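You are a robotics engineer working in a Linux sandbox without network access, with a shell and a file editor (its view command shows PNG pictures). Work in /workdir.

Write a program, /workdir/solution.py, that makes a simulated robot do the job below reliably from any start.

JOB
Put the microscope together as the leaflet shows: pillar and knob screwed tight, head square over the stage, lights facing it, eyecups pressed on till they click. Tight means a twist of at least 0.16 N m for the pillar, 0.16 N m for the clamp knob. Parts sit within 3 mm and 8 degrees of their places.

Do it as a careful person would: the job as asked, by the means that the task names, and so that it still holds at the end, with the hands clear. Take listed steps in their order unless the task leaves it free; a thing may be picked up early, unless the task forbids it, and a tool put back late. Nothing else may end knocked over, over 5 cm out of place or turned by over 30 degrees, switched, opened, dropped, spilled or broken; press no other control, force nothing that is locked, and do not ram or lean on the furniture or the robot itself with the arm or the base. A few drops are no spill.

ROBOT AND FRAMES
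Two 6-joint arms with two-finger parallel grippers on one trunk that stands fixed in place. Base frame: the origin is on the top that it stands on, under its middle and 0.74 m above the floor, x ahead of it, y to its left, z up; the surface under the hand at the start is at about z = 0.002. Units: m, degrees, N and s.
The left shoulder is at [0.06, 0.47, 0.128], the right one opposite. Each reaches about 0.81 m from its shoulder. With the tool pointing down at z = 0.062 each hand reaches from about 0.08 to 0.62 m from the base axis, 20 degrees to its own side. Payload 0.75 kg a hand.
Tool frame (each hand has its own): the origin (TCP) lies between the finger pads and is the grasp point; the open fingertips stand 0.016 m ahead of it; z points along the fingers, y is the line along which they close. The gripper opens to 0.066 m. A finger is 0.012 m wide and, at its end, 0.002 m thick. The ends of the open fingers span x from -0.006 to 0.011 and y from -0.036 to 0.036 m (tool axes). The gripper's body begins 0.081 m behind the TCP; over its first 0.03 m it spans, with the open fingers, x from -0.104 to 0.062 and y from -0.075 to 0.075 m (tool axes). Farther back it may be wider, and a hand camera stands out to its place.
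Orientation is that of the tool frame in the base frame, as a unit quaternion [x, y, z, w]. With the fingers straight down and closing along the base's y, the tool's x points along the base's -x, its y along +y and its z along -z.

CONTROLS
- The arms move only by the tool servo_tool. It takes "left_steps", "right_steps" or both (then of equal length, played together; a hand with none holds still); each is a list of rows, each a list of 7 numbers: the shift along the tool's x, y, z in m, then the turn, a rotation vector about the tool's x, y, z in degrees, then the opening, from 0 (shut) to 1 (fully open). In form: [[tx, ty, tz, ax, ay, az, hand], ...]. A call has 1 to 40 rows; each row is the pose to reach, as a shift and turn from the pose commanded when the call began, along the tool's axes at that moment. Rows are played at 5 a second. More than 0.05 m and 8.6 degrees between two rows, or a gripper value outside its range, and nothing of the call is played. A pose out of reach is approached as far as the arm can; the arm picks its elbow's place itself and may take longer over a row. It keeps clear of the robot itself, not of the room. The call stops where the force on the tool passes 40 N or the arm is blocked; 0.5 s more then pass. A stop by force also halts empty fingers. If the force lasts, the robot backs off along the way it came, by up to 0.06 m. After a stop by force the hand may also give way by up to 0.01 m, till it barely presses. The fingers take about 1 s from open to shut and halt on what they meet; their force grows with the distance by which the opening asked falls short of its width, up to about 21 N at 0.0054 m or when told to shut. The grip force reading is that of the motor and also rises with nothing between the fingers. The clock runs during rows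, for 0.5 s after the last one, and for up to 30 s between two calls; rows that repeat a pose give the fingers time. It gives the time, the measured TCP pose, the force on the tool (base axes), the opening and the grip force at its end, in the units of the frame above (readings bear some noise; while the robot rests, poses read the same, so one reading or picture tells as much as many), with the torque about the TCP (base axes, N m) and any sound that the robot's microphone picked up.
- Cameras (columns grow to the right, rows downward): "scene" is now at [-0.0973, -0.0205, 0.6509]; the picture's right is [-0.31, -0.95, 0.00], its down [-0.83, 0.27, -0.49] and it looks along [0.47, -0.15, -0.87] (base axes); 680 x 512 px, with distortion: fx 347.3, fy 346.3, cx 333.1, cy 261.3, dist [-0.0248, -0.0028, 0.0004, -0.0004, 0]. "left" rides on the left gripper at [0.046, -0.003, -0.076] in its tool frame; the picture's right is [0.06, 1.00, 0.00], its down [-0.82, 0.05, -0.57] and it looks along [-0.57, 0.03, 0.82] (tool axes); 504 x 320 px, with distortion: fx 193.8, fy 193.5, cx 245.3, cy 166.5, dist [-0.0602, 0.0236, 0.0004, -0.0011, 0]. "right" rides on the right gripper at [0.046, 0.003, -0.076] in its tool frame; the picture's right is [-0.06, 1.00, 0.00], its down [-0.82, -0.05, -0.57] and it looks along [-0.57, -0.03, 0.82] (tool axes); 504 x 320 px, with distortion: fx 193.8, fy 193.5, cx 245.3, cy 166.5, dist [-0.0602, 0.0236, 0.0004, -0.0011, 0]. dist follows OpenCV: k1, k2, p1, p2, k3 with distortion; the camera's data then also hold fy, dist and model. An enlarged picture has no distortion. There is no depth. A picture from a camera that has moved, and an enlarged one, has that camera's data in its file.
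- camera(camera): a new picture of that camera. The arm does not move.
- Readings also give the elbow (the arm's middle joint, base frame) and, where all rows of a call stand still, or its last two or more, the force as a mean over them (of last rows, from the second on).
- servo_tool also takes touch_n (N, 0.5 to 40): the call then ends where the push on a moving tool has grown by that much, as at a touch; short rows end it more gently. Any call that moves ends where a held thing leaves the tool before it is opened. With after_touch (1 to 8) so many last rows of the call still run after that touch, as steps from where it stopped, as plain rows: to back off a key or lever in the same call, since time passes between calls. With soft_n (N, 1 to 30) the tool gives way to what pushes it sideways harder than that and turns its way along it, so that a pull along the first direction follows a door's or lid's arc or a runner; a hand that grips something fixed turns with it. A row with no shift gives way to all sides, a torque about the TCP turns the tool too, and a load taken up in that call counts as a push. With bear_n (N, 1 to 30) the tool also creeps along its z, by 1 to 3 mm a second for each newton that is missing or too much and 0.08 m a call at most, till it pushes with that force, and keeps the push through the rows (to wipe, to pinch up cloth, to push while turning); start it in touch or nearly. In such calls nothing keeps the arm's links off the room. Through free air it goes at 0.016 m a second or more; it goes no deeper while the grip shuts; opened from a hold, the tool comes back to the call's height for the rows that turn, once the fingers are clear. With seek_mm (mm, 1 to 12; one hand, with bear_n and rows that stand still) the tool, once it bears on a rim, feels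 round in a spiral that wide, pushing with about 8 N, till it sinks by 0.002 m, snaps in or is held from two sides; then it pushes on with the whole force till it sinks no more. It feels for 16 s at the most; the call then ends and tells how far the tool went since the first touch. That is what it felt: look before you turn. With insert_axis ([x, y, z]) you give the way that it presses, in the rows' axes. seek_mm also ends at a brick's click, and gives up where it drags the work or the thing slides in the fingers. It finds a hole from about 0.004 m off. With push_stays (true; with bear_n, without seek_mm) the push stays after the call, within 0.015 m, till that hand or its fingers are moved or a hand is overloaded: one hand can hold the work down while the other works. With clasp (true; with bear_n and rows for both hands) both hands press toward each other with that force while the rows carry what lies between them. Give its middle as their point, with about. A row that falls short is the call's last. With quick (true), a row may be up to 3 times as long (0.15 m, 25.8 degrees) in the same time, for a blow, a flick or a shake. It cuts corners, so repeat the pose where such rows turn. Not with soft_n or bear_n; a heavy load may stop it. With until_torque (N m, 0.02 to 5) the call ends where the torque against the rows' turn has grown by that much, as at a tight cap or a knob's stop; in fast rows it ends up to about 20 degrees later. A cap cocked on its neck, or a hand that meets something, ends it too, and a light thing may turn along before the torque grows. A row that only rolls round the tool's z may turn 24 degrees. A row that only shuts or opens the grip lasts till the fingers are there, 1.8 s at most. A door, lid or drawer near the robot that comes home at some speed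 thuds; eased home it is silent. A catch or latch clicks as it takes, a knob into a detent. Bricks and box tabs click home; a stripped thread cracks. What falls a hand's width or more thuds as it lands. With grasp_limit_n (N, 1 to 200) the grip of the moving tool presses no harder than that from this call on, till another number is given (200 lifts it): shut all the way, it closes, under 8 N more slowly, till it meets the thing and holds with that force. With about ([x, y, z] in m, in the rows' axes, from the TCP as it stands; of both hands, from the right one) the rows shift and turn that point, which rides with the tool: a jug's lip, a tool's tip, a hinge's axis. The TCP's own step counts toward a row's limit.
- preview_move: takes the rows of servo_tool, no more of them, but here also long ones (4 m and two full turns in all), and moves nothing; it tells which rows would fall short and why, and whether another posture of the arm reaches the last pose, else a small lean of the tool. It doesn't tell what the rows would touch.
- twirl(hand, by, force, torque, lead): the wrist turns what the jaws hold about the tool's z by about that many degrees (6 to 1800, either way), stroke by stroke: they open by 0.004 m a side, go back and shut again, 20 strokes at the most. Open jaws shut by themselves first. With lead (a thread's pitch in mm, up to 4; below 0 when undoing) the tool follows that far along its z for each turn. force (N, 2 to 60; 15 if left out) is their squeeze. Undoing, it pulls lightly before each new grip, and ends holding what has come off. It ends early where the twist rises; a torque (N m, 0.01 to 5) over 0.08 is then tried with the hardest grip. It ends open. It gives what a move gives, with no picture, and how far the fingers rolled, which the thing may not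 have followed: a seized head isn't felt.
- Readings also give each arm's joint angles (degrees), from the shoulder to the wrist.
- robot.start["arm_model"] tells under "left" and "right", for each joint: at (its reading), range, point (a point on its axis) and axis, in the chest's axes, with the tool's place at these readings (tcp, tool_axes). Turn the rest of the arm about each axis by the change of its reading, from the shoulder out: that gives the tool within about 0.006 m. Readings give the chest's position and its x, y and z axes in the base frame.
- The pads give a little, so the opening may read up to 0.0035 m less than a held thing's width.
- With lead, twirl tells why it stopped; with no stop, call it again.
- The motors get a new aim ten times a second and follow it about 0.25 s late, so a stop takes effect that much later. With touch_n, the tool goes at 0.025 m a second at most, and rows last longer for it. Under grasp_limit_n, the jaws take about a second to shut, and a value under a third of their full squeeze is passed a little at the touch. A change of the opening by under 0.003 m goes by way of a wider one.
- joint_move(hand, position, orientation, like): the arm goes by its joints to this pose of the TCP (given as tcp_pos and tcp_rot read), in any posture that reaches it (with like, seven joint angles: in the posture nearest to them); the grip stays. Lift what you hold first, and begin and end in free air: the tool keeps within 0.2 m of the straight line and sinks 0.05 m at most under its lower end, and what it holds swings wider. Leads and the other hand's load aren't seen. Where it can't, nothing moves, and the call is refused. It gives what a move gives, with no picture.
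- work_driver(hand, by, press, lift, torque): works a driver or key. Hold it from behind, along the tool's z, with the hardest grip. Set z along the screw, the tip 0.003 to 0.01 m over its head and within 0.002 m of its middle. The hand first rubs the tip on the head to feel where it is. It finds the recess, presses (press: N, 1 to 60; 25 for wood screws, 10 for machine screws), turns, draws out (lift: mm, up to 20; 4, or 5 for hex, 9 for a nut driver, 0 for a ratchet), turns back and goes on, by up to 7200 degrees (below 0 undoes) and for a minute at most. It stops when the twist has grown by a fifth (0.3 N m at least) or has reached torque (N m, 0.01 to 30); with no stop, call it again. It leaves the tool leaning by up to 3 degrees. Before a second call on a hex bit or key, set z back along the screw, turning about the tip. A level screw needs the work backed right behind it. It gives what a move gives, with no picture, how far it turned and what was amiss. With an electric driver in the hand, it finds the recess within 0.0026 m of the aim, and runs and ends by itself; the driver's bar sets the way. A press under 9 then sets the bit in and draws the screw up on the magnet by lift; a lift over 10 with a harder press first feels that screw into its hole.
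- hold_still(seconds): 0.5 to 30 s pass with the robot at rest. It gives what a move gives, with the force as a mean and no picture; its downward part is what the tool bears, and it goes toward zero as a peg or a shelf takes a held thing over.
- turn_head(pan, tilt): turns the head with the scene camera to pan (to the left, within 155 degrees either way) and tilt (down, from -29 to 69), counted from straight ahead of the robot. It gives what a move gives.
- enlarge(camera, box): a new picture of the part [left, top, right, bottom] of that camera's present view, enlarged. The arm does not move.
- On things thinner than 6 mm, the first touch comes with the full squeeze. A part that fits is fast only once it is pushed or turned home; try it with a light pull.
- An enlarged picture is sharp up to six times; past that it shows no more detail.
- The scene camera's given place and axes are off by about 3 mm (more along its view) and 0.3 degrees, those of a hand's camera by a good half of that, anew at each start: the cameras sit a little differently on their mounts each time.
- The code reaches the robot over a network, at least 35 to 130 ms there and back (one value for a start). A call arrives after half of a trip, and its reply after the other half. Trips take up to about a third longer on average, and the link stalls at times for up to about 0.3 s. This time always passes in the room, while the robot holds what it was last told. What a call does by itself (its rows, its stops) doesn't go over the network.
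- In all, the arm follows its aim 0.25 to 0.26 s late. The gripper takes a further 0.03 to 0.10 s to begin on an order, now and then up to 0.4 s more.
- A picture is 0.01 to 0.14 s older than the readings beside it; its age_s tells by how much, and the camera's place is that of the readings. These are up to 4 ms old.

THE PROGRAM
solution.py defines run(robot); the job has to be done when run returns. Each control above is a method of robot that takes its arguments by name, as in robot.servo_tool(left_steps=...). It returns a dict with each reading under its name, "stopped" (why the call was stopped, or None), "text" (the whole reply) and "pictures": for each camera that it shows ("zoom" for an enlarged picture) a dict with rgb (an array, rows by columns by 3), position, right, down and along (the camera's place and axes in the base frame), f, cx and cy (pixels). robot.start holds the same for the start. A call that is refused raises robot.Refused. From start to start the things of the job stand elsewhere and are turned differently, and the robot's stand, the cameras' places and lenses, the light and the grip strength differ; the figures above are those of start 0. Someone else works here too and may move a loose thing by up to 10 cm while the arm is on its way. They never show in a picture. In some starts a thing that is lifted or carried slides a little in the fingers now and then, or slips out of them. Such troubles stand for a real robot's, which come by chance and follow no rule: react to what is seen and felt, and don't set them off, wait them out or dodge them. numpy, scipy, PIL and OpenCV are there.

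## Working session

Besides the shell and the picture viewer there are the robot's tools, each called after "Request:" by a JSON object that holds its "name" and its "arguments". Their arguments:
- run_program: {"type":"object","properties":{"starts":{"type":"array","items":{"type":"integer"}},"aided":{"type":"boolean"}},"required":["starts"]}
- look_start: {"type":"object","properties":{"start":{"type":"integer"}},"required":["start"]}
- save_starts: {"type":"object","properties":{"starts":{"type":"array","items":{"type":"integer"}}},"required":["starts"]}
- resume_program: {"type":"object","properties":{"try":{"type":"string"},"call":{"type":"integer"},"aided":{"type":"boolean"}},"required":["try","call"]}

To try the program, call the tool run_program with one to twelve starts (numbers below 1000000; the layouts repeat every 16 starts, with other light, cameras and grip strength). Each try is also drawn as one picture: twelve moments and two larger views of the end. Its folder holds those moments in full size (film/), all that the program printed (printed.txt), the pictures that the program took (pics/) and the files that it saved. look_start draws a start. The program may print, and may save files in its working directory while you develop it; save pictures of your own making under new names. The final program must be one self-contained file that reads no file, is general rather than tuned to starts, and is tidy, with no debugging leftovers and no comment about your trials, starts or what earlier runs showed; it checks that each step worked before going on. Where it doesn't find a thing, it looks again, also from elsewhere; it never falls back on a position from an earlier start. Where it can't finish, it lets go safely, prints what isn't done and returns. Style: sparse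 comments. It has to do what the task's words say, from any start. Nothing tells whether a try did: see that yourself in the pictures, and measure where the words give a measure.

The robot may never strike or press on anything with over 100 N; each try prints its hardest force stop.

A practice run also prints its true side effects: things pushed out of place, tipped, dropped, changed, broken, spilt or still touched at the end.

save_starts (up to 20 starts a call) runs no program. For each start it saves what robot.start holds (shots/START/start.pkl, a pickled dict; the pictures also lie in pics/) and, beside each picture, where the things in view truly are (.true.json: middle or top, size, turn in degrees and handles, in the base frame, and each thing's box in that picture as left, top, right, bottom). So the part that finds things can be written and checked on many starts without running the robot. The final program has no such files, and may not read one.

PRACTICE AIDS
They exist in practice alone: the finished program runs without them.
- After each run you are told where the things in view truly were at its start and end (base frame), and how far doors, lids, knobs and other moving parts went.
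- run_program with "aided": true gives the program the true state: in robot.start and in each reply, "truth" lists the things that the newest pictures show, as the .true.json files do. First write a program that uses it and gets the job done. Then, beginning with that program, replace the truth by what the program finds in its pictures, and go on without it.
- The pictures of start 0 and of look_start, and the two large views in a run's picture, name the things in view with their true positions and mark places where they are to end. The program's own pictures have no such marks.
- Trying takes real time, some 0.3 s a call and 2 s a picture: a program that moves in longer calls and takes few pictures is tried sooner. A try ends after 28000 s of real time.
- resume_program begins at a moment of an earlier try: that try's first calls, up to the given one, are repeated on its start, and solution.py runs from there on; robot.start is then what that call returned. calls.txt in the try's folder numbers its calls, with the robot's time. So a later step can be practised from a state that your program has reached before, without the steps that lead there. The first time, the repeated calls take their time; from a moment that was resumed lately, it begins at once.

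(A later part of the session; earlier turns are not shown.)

View /tmp/a.png

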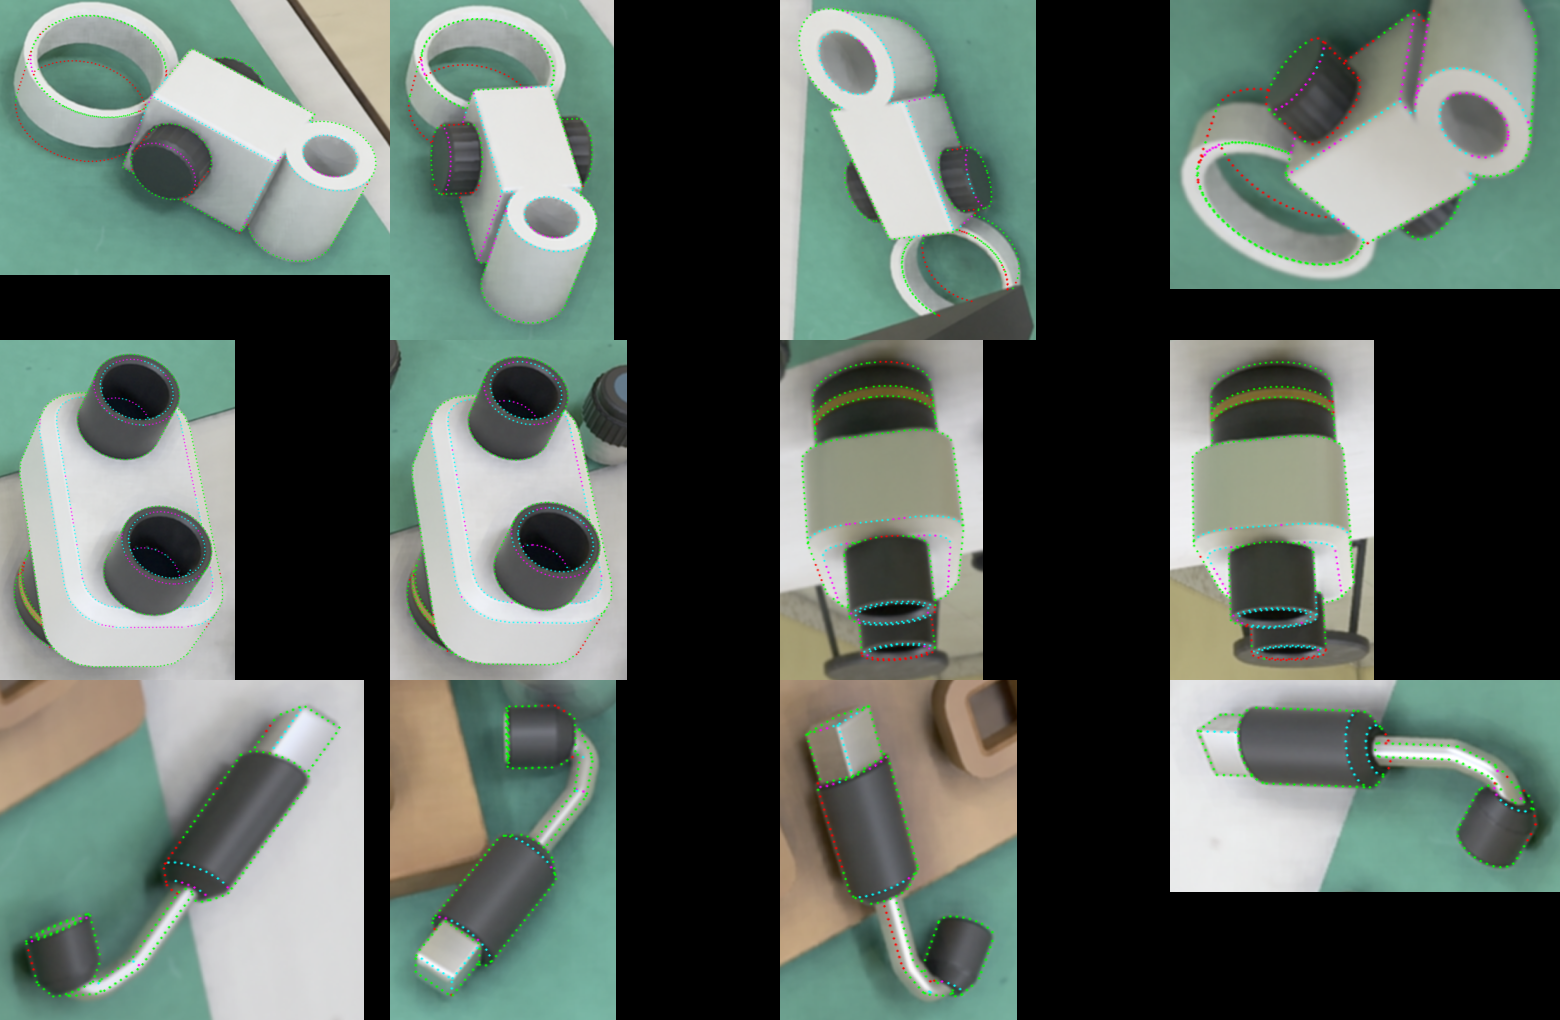

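```bash
cd /workdir && ls -R src dev | head -50 && cat src/a_geom.py src/b_kin.py
```

```text
dev:
ba.pkl
ba.py
ba0.pkl
ba_init.py
ba_show.py
collect1.py
collect2.py
lib.py
models.py
sheet.py

src:
a_geom.py
b_kin.py
c_mesh.py
e_view.py
import numpy as np
import cv2
from scipy.spatial.transform import Rotation

MM = 0.001
EX, EY, EZ = np.eye(3)


def vec(*a):
    return np.array(a, float)


def unit(v):
    return v / (np.linalg.norm(v, axis=-1, keepdims=True) + 1e-12)


def norm(v):
    return float(np.linalg.norm(v))


def rot(axis, degrees=None):
    v = np.asarray(axis, float)
    return cv2.Rodrigues(v if degrees is None else unit(v) * np.radians(degrees))[0]


def rotvec(R):
    return Rotation.from_matrix(R[:3, :3]).as_rotvec()


def pose(R=None, p=None):
    T = np.eye(4)
    if R is not None:
        T[:3, :3] = R[:3, :3]
    if p is not None:
        T[:3, 3] = p
    return T


def shift(*p):
    return pose(p=np.ravel(p))


def inv(T):
    return pose(T[:3, :3].T, -T[:3, :3].T @ T[:3, 3])


def apply(T, points):
    return points @ T[:3, :3].T + T[:3, 3]


def gap(A, B):
    """Shift and turn (rotation vector) that take pose A to pose B, in the base's axes."""
    return np.r_[B[:3, 3] - A[:3, 3], rotvec(B[:3, :3] @ A[:3, :3].T)]


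def moved(T, d):
    return pose(rot(d[3:]) @ T[:3, :3], T[:3, 3] + d[:3])


def turned(T, axis, degrees, about=None):
    about = T[:3, 3] if about is None else about
    R = rot(axis, degrees)
    return pose(R, about - R @ about) @ T


def angle(a, b):
    return float(np.degrees(np.arccos(np.clip(unit(a) @ unit(b), -1, 1))))


def swing(a, b):
    """The least rotation that takes direction a to direction b."""
    axis = np.cross(a, b)
    if norm(axis) < 1e-9:
        axis = np.cross(a, EX if abs(unit(a)[0]) < 0.9 else EY)
    return rot(axis, angle(a, b))


def heading(v):
    return float(np.degrees(np.arctan2(v[1], v[0])))


def level(degrees):
    return vec(np.cos(np.radians(degrees)), np.sin(np.radians(degrees)), 0)


def wrap(degrees):
    return (degrees + 180) % 360 - 180


def tool_axes(along, closing):
    z = unit(along)
    y = unit(closing - z * (closing @ z))
    return np.column_stack([np.cross(y, z), y, z])


SHOULDER = {'left': vec(0.06, 0.47, 0.128), 'right': vec(0.06, -0.47, 0.128)}
UPPER_ARM, FOREARM, HAND = vec(0.06, 0, 0.3), 0.3, 0.2
LIMITS = np.array([[-175, 175], [-104, 70], [2, 178], [-175, 175], [-105, 126], [-175, 175]], float)
MIRROR = {'left': vec(-1, 1, 1, -1, 1, -1), 'right': np.ones(6)}
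FLANGE = np.column_stack([-EZ, EY, EX])


def chain(side, q):
    """The tool's pose, and each joint's place and axis, at joint angles q."""
    R0 = rot(EZ, q[0])
    R2 = R0 @ rot(EY, q[1] + q[2] - 90)
    R4 = R2 @ rot(EX, q[3]) @ rot(EY, q[4])
    shoulder = SHOULDER[side]
    elbow = shoulder + R0 @ rot(EY, q[1]) @ UPPER_ARM
    wrist = elbow + FOREARM * R2[:, 0]
    tool = pose(R4 @ rot(EX, q[5]) @ FLANGE, wrist + HAND * R4[:, 0])
    places = np.array([shoulder, shoulder, elbow, wrist, wrist, wrist])
    return tool, places, np.array([EZ, R0[:, 1], R0[:, 1], R2[:, 0], R4[:, 1], R4[:, 0]])


def joints_for(side, T):
    """Joint angles for a tool pose (elbow up, wrist bent down), or None if it is too far."""
    w = T[:3, 3] - HAND * T[:3, 2] - SHOULDER[side]
    upper, d = norm(UPPER_ARM), norm(w)
    if not 0.1 < d < upper + FOREARM - 0.002:
        return None
    lean = np.degrees(np.arctan2(UPPER_ARM[0], UPPER_ARM[2]))
    q0 = heading(w)
    q1 = np.degrees(np.arctan2(norm(w[:2]), w[2]) - np.arccos((upper ** 2 + d ** 2 - FOREARM ** 2) / (2 * upper * d))) - lean
    q2 = np.degrees(np.arccos((d ** 2 - upper ** 2 - FOREARM ** 2) / (2 * upper * FOREARM))) + lean
    M = (rot(EZ, q0) @ rot(EY, q1 + q2 - 90)).T @ T[:3, :3] @ FLANGE.T
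    return np.r_[q0, q1, q2, np.degrees([np.arctan2(M[1, 0], -M[2, 0]), np.arccos(np.clip(M[0, 0], -1, 1)),
                                         np.arctan2(M[0, 1], M[0, 2])])]
```

```bash
cd /workdir && cat src/c_mesh.py src/e_view.py
```

```text
# ---------------------------------------------------------------- shapes

BLACK, BLUE, STEEL, WHITE, GOLD, WOOD, ROBOT, NOTHING = range(8)


def piece(profile, colour, at=None, half=(0, 0), sides=32):
    """The surface that a profile of (r, z) points in mm sweeps round an axis, or round a rectangle."""
    if any(half):
        arc = np.linspace(0, 90, sides // 4 + 1)
        turn = np.radians(np.concatenate([arc + 90 * k for k in range(4)]))
        corner = np.repeat([[1, 1], [-1, 1], [-1, -1], [1, -1]], len(arc), 0) * vec(*half)
    else:
        turn = np.linspace(0, 2 * np.pi, sides, endpoint=False)
        corner = np.zeros((sides, 2))
    outward = np.column_stack([np.cos(turn), np.sin(turn)])
    rings = np.array([np.column_stack([(corner + r * outward) * (r != 0), 0 * turn + z]) for r, z in profile])
    if at is not None:
        rings = apply(at, rings)
    return rings * MM, np.broadcast_to(colour, len(profile) - 1)


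def rod(a, b, r, colour, sides=12):
    a, b = vec(*a), vec(*b)
    return piece([(0, 0), (r, 0), (r, norm(b - a)), (0, norm(b - a))], colour, pose(swing(EZ, b - a), a), sides=sides)


def loft(sections, colour):
    """A solid through rectangles (z, x0, x1, y0, y1) in mm, given from the lowest up."""
    rings = np.array([[(x1, y1, z), (x0, y1, z), (x0, y0, z), (x1, y0, z)] for z, x0, x1, y0, y1 in sections], float)
    caps = [np.tile(rings[k].mean(0), (1, 4, 1)) for k in (0, -1)]
    return np.concatenate([caps[0], rings, caps[1]]) * MM, [colour] * (len(sections) + 1)


def block(low, high, colour):
    return loft([(z, low[0], high[0], low[1], high[1]) for z in (low[2], high[2])], colour)


class Mesh:
    def __init__(self, *pieces):
        points, quads, colours, edges, self.groups = [], [], [], [], []
        v0 = f0 = 0
        for rings, colour in pieces:
            m, n = rings.shape[:2]
            v = v0 + np.arange(m * n).reshape(m, n)
            f = f0 + np.arange((m - 1) * n).reshape(m - 1, n)
            w = np.roll(v, -1, 1)
            points.append(rings.reshape(-1, 3))
            quads.append(np.stack([v[:-1], w[:-1], w[1:], v[1:]], -1).reshape(-1, 4))
            colours.append(np.repeat(colour, n))
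            one = np.ones_like(f)
            edges.append(np.stack([v[:-1], w[:-1], np.roll(f, 1, 0), f, one], -1).reshape(-1, 5))
            edges.append(np.stack([v[:-1], v[1:], np.roll(f, 1, 1), f, 0 * one], -1).reshape(-1, 5))
            self.groups.append(slice(f0, f0 + f.size))
            v0, f0 = v0 + v.size, f0 + f.size
        self.points, self.quads, self.colours = map(np.concatenate, (points, quads, colours))
        q = self.corners = self.points[self.quads]
        cross = np.cross(q[:, 2] - q[:, 0], q[:, 3] - q[:, 1])
        self.areas = np.linalg.norm(cross, axis=1) / 2
        self.normals = cross / (2 * self.areas[:, None] + 1e-30)
        e = np.concatenate(edges)
        self.edges = e = e[np.linalg.norm(self.points[e[:, 0]] - self.points[e[:, 1]], axis=1) > 0.05 * MM]
        bend = np.sum(self.normals[e[:, 2]] * self.normals[e[:, 3]], 1)
        self.sharp = (bend < 0.8) | (self.colours[e[:, 2]] != self.colours[e[:, 3]])
        self.balls = []
        for g in self.groups:
            p = q[g].reshape(-1, 3)
            middle = (p.min(0) + p.max(0)) / 2
            self.balls.append((middle, np.linalg.norm(p - middle, axis=1).max()))
        self.middle = (self.points.min(0) + self.points.max(0)) / 2
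        self.radius = np.linalg.norm(self.points - self.middle, axis=1).max()

    def facing(self, eye):
        return np.sum(self.normals * (eye - self.corners[:, 0]), 1) > 0

    def cast(self, eye, rays):
        """Distance to the first face along each unit ray, and that face's number."""
        depth, face = np.full(len(rays), np.inf), np.zeros(len(rays), int)
        front = self.facing(eye)
        for group, (middle, radius) in zip(self.groups, self.balls):
            to = middle - eye
            near = np.flatnonzero(to @ to - np.maximum(rays @ to, 0) ** 2 < radius ** 2)
            faces = group.start + np.flatnonzero(front[group])
            if not len(near) or not len(faces):
                continue
            q = self.corners[faces] - eye
            walls = np.cross(q, np.roll(q, -1, 1))
            d = rays[near]
            inside = d @ walls[:, 0].T <= 1e-15
            for k in (1, 2, 3):
                inside &= d @ walls[:, k].T <= 1e-15
            i, j = np.nonzero(inside)
            n = self.normals[faces[j]]
            t = np.sum(n * q[j, 0], 1) / np.minimum(np.sum(n * d[i], 1), -1e-9)
            order = np.argsort(-t)
            order = order[t[order] < depth[near[i[order]]]]
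            depth[near[i[order]]], face[near[i[order]]] = t[order], faces[j[order]]
        return depth, face

    def outline(self, eye):
        front = self.facing(eye)
        a, b = front[self.edges[:, 2]], front[self.edges[:, 3]]
        return self.edges[(a != b) | (a & b & self.sharp), :2]


class Body:
    """A rigid thing or a camera, placed on its parent or else in the base frame."""

    def __init__(self, mesh=None, local=None, parent=None, kind=None):
        self.mesh, self.parent, self.kind = mesh, parent, kind
        self.local = np.eye(4) if local is None else local

    @property
    def T(self):
        return self.local if self.parent is None else self.parent.T @ self.local

    @T.setter
    def T(self, T):
        self.local = T if self.parent is None else inv(self.parent.T) @ T

    @property
    def middle(self):
        return apply(self.T, self.mesh.middle)

    def attach(self, parent):
        T = self.T
        self.parent = parent
        self.T = T

    def rides_on(self, other):
        return self is other or (self.parent is not None and self.parent.rides_on(other))


def cast(bodies, eye, rays):
    """Distance, colour, normal and body number of what each ray meets first."""
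    depth, colour = np.full(len(rays), np.inf), np.full(len(rays), NOTHING)
    normal, who = np.zeros((len(rays), 3)), np.full(len(rays), -1)
    for k, body in enumerate(bodies):
        T, mesh = body.T, body.mesh
        to = apply(T, mesh.middle) - eye
        near = np.flatnonzero(to @ to - np.maximum(rays @ to, 0) ** 2 < mesh.radius ** 2)
        if len(near):
            t, face = mesh.cast(apply(inv(T), eye), rays[near] @ T[:3, :3])
            first = t < depth[near]
            i, face = near[first], face[first]
            depth[i], colour[i], normal[i], who[i] = t[first], mesh.colours[face], mesh.normals[face] @ T[:3, :3].T, k
    return depth, colour, normal, who


# ---------------------------------------------------------------- pictures

def ramp(x, zero, one):
    return np.clip((x - zero) / (one - zero), 0, 1)


def camera_pose(picture):
    u, _, vt = np.linalg.svd(np.column_stack([picture['right'], picture['down'], picture['along']]))
    return pose(u @ vt, picture['position'])


def white_of(picture):
    rgb = picture['rgb'][::3, ::3].reshape(-1, 3).astype(float)
    grey = rgb[np.ptp(rgb, axis=1) < 0.17 * rgb.max(1)]
    level_ = grey.sum(1)
    return np.median(grey[level_ > 0.85 * np.percentile(level_, 97)], axis=0)


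def likeness(rgb):
    """How well white-balanced colours fit each of the materials, from 0 to 1."""
    r, g, b = rgb[..., 0], rgb[..., 1], rgb[..., 2]
    high, low = np.maximum(np.maximum(r, g), b), np.minimum(np.minimum(r, g), b)
    tint = (high - low) / (high + 0.1)
    black = ramp(high, 0.58, 0.36) * ramp(high - low, 0.15, 0.07)
    blue = ramp((b - r) / (b + 0.1), 0.1, 0.22) * ramp((b - g) / (b + 0.1), 0.0, 0.08)
    steel = ramp(high, 0.15, 0.3) * (0.4 + 0.6 * ramp(tint, 0.5, 0.3))
    white = ramp(high, 0.3, 0.5) * ramp(tint, 0.4, 0.25)
    gold = ramp((r - b) / (r + 0.1), 0.2, 0.35)
    return np.stack([black, blue, steel, white, gold, gold, black, np.ones_like(r)], -1)


class View:
    """A white-balanced picture without distortion, and the camera that took it."""

    def __init__(self, picture, camera, white):
        rgb = picture['rgb']
        self.camera, self.f, self.centre = camera, picture['f'], vec(picture['cx'], picture['cy'])
        if picture.get('dist') is not None:
            K = np.array([[self.f, 0, self.centre[0]], [0, picture.get('fy', self.f), self.centre[1]], [0, 0, 1]])
            square = K.copy()
            square[1, 1] = self.f
            rgb = cv2.undistort(rgb, K, np.asarray(picture['dist'], float), None, square)
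        self.rgb = cv2.GaussianBlur((rgb / white).astype(np.float32), (0, 0), 0.7)
        self.size = vec(rgb.shape[1], rgb.shape[0])

    @property
    def eye(self):
        return self.camera.T[:3, 3]

    def project(self, points):
        c = apply(inv(self.camera.T), points)
        return self.centre + self.f * c[..., :2] / np.maximum(c[..., 2:], 1e-3)

    def rays(self, pixels):
        xy = (pixels - self.centre) / self.f
        return unit(np.concatenate([xy, np.ones_like(xy[..., :1])], -1)) @ self.camera.T[:3, :3].T

    def shows(self, pixels, border=3):
        return np.all((pixels >= border) & (pixels < self.size - 1 - border), -1)

    def sample(self, pixels):
        p = pixels.astype(np.float32)
        return cv2.remap(self.rgb, p[..., 0], p[..., 1], cv2.INTER_LINEAR, borderMode=cv2.BORDER_REPLICATE)

    def scale(self, point):
        """Pixels to the metre at that point."""
        return self.f / max(apply(inv(self.camera.T), point)[2], 0.02)


class Outline:
    """Points on the edges of a body that a view should show, with the material on either side."""

    def __init__(self, view, body, others=(), spacing=6.0, most=350):
        self.view, self.body = view, body
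        T, eye, mesh = body.T, view.eye, body.mesh
        edges = mesh.outline(apply(inv(T), eye))
        ends = apply(T, mesh.points[edges])
        pixels = view.project(ends)
        ahead = np.all((ends - eye) @ view.camera.T[:3, 2] > 0.01, 1)
        ahead &= np.all((pixels.max(1) > 0) & (pixels.min(1) < view.size), 1)
        along = pixels[:, 1] - pixels[:, 0]
        length = np.minimum(np.linalg.norm(along, axis=1), view.size[0]) * ahead
        total = np.r_[0, np.cumsum(length)]
        marks = np.arange(0.5, total[-1], max(spacing, total[-1] / most))
        k = np.searchsorted(total, marks) - 1
        share = ((marks - total[k]) / length[k])[:, None]
        points = ends[k, 0] * (1 - share) + ends[k, 1] * share
        at, normal = view.project(points), unit(along[k]) @ np.array([[0, 1], [-1, 0]])
        bodies = [body] + [b for b in others if b is not body]
        rays = view.rays(np.concatenate([at, at - 1.5 * normal, at + 1.5 * normal]))
        depth, colour, face, who = (a.reshape((3, -1) + a.shape[1:]) for a in cast(bodies, eye, rays))
        distance = np.linalg.norm(points - eye, axis=1)
        keep = view.shows(at) & (depth[0] > distance - 0.6 * MM)
        keep &= np.all((who[1:] <= 0) | (depth[1:] > distance - 3 * MM), 0)
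        same = colour[1] == colour[2]
        with np.errstate(invalid='ignore'):
            smooth = (np.sum(face[1] * face[2], 1) > 0.85) & (np.abs(depth[1] - depth[2]) < 3 * MM)
        keep &= ~(same & (smooth | (colour[1] == NOTHING)))
        self.edges, self.share = edges[k][keep], share[keep]
        self.local, self.at, self.normal = apply(inv(T), points[keep]), at[keep], normal[keep]
        self.sides = np.where(colour[1:, keep] == ROBOT, BLACK, colour[1:, keep])
        self.faint = self.sides[0] == self.sides[1]

    def search(self, reach):
        """Finds up to four likely edges along each point's normal."""
        steps = np.arange(-int(reach) - 4, int(reach) + 5)
        n = len(self.at)
        self.offsets, self.weights = np.zeros((n, 4)), np.zeros((n, 4))
        if not n:
            return
        line = self.at[:, None] + steps[:, None] * self.normal[:, None]
        side = self.normal[:, None, ::-1] * vec(-1.2, 1.2)
        rgb = (self.view.sample(line - side) + self.view.sample(line) + self.view.sample(line + side)) / 3
        slope = np.linalg.norm(rgb[:, 2:] - rgb[:, :-2], axis=2)
        before, here, after = slope[:, 1:-3], slope[:, 2:-2], slope[:, 3:-1]
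        i, j = np.nonzero((here > before) & (here >= after) & self.view.shows(line[:, 3:-3], 1))
        a, b = (rgb[i, j] + rgb[i, j + 1]) / 2, (rgb[i, j + 5] + rgb[i, j + 6]) / 2
        weight = np.zeros(here.shape)
        weight[i, j] = edge_weight(a, b, here[i, j], self.sides[0][i], self.sides[1][i])
        offset = steps[3:-3] + 0.5 * (before - after) / np.minimum(before - 2 * here + after, -1e-6)
        best = np.argsort(-weight * np.exp(-0.3 * (steps[3:-3] / reach) ** 2), 1)[:, :4]
        self.offsets, self.weights = np.take_along_axis(offset, best, 1), np.take_along_axis(weight, best, 1)

    def match(self, width):
        """Each point's way to its edge in pixels, and the trust in it."""
        now = np.sum((self.view.project(apply(self.body.T, self.local)) - self.at) * self.normal, 1)
        way = self.offsets - now[:, None]
        w = self.weights ** 2 * np.exp(-0.5 * (way / width) ** 2)
        total = w.sum(1)
        return (w * way).sum(1) / (total + 1e-9), total / (total + 0.15) * np.where(self.faint, 0.4, 1)

    def support(self, width):
        """How many of the clear edge points were found, and how many there are."""
        return ramp(self.match(width)[1][~self.faint], 0.1, 0.6).sum(), int((~self.faint).sum())


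def edge_weight(a, b, slope, first, second):
    k = np.arange(len(a))
    like_a, like_b = likeness(a), likeness(b)
    same = first == second
    contrast = slope / (0.25 + (a + b).mean(1) / 2)
    weight = ramp(contrast, 0.015, np.where(same, 0.15, 0.25)) ** 0.7
    weight *= (0.1 + 0.9 * like_a[k, first]) * (0.1 + 0.9 * like_b[k, second])
    rise = (b - a).mean(1) / (slope + 1e-6)
    dark = (first == BLACK) * 1.0 - (second == BLACK)
    weight *= np.where(dark == 0, 1, ramp(rise * dark, -0.1, 0.25))
    for material in (BLACK, BLUE):
        weight *= 1 - 0.6 * ~same * ((first == material) * like_b[:, material] + (second == material) * like_a[:, material])
    return weight


def slopes(outline, bodies):
    """Pixels that each outline point moves along its normal, for a shift and turn of each body."""
    view = outline.view
    C = view.camera.T
    points = apply(outline.body.T, outline.local)
    c = apply(inv(C), points)
    n = outline.normal
    g = np.column_stack([n, -np.sum(n * c[:, :2], 1) / c[:, 2]]) * (view.f / c[:, 2:]) @ C[:3, :3].T
    J = np.zeros((len(points), 6 * len(bodies)))
    for k, body in enumerate(bodies):
        sign = outline.body.rides_on(body) * 1.0 - view.camera.rides_on(body)
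        if sign:
            J[:, 6 * k:6 * k + 6] = sign * np.column_stack([g, np.cross(points - body.T[:3, 3], g)])
    return J, g


def doubt(mm, degrees, axes=None):
    """Information matrix of a pose known to so many mm and degrees, along the given axes."""
    sigma = np.r_[np.broadcast_to(mm, 3) * MM, np.radians(np.broadcast_to(degrees, 3))]
    A = np.kron(np.eye(2), np.eye(3) if axes is None else axes[:3, :3])
    return A @ np.diag(sigma ** -2.0) @ A.T


def fit(views, bodies, free, others=(), reaches=(6, 2.5, 1.2), priors=None, most=350):
    """Moves the free bodies (a dict of their information matrices) till the outlines lie on the pictures' edges.

    Reaches are in mm. Returns, for each body and view, the points found and the points expected."""
    movers = list(free)
    start = {b: (priors or {}).get(b, b.local) for b in movers}
    scene = list(bodies) + [b for b in others if b not in bodies]
    for reach in reaches:
        outlines = [Outline(v, b, scene, most=most) for v in views for b in bodies]
        for o in outlines:
            o.scale = o.view.scale(o.body.middle) * MM
            o.reach = float(np.clip(reach * o.scale, 3, 70))
            o.search(o.reach)
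        for width in (0.6, 0.5, 0.4, 0.3, 0.25, 0.2):
            H, rhs = np.zeros((6 * len(movers),) * 2), np.zeros(6 * len(movers))
            for k, b in enumerate(movers):
                s = slice(6 * k, 6 * k + 6)
                H[s, s] = free[b]
                rhs[s] = free[b] @ gap(b.T, start[b] if b.parent is None else b.parent.T @ start[b])
            for o in outlines:
                if len(o.at):
                    blur = max(width * o.reach, 0.9)
                    way, trust = o.match(blur)
                    J = slopes(o, movers)[0]
                    w = trust / (1.0 + (0.3 * o.scale) ** 2 + (0.7 * blur) ** 2)
                    H += J.T @ (J * w[:, None])
                    rhs += J.T @ (w * way)
            step = np.linalg.solve(H, rhs) if movers else ()
            locals_ = []
            for k, b in enumerate(movers):
                T = moved(b.T, step[6 * k:6 * k + 6])
                locals_.append(T if b.parent is None else inv(b.parent.T) @ T)
            for b, local in zip(movers, locals_):
                b.local = local
    return {(o.body, o.view): o.support(max(1.2, 0.35 * o.scale)) for o in outlines}


def share_found(support, body, view=None, slack=3):
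    pairs = [s for (b, v), s in support.items() if b is body and view in (None, v)]
    return sum(s[0] for s in pairs) / (sum(s[1] for s in pairs) + slack)
```

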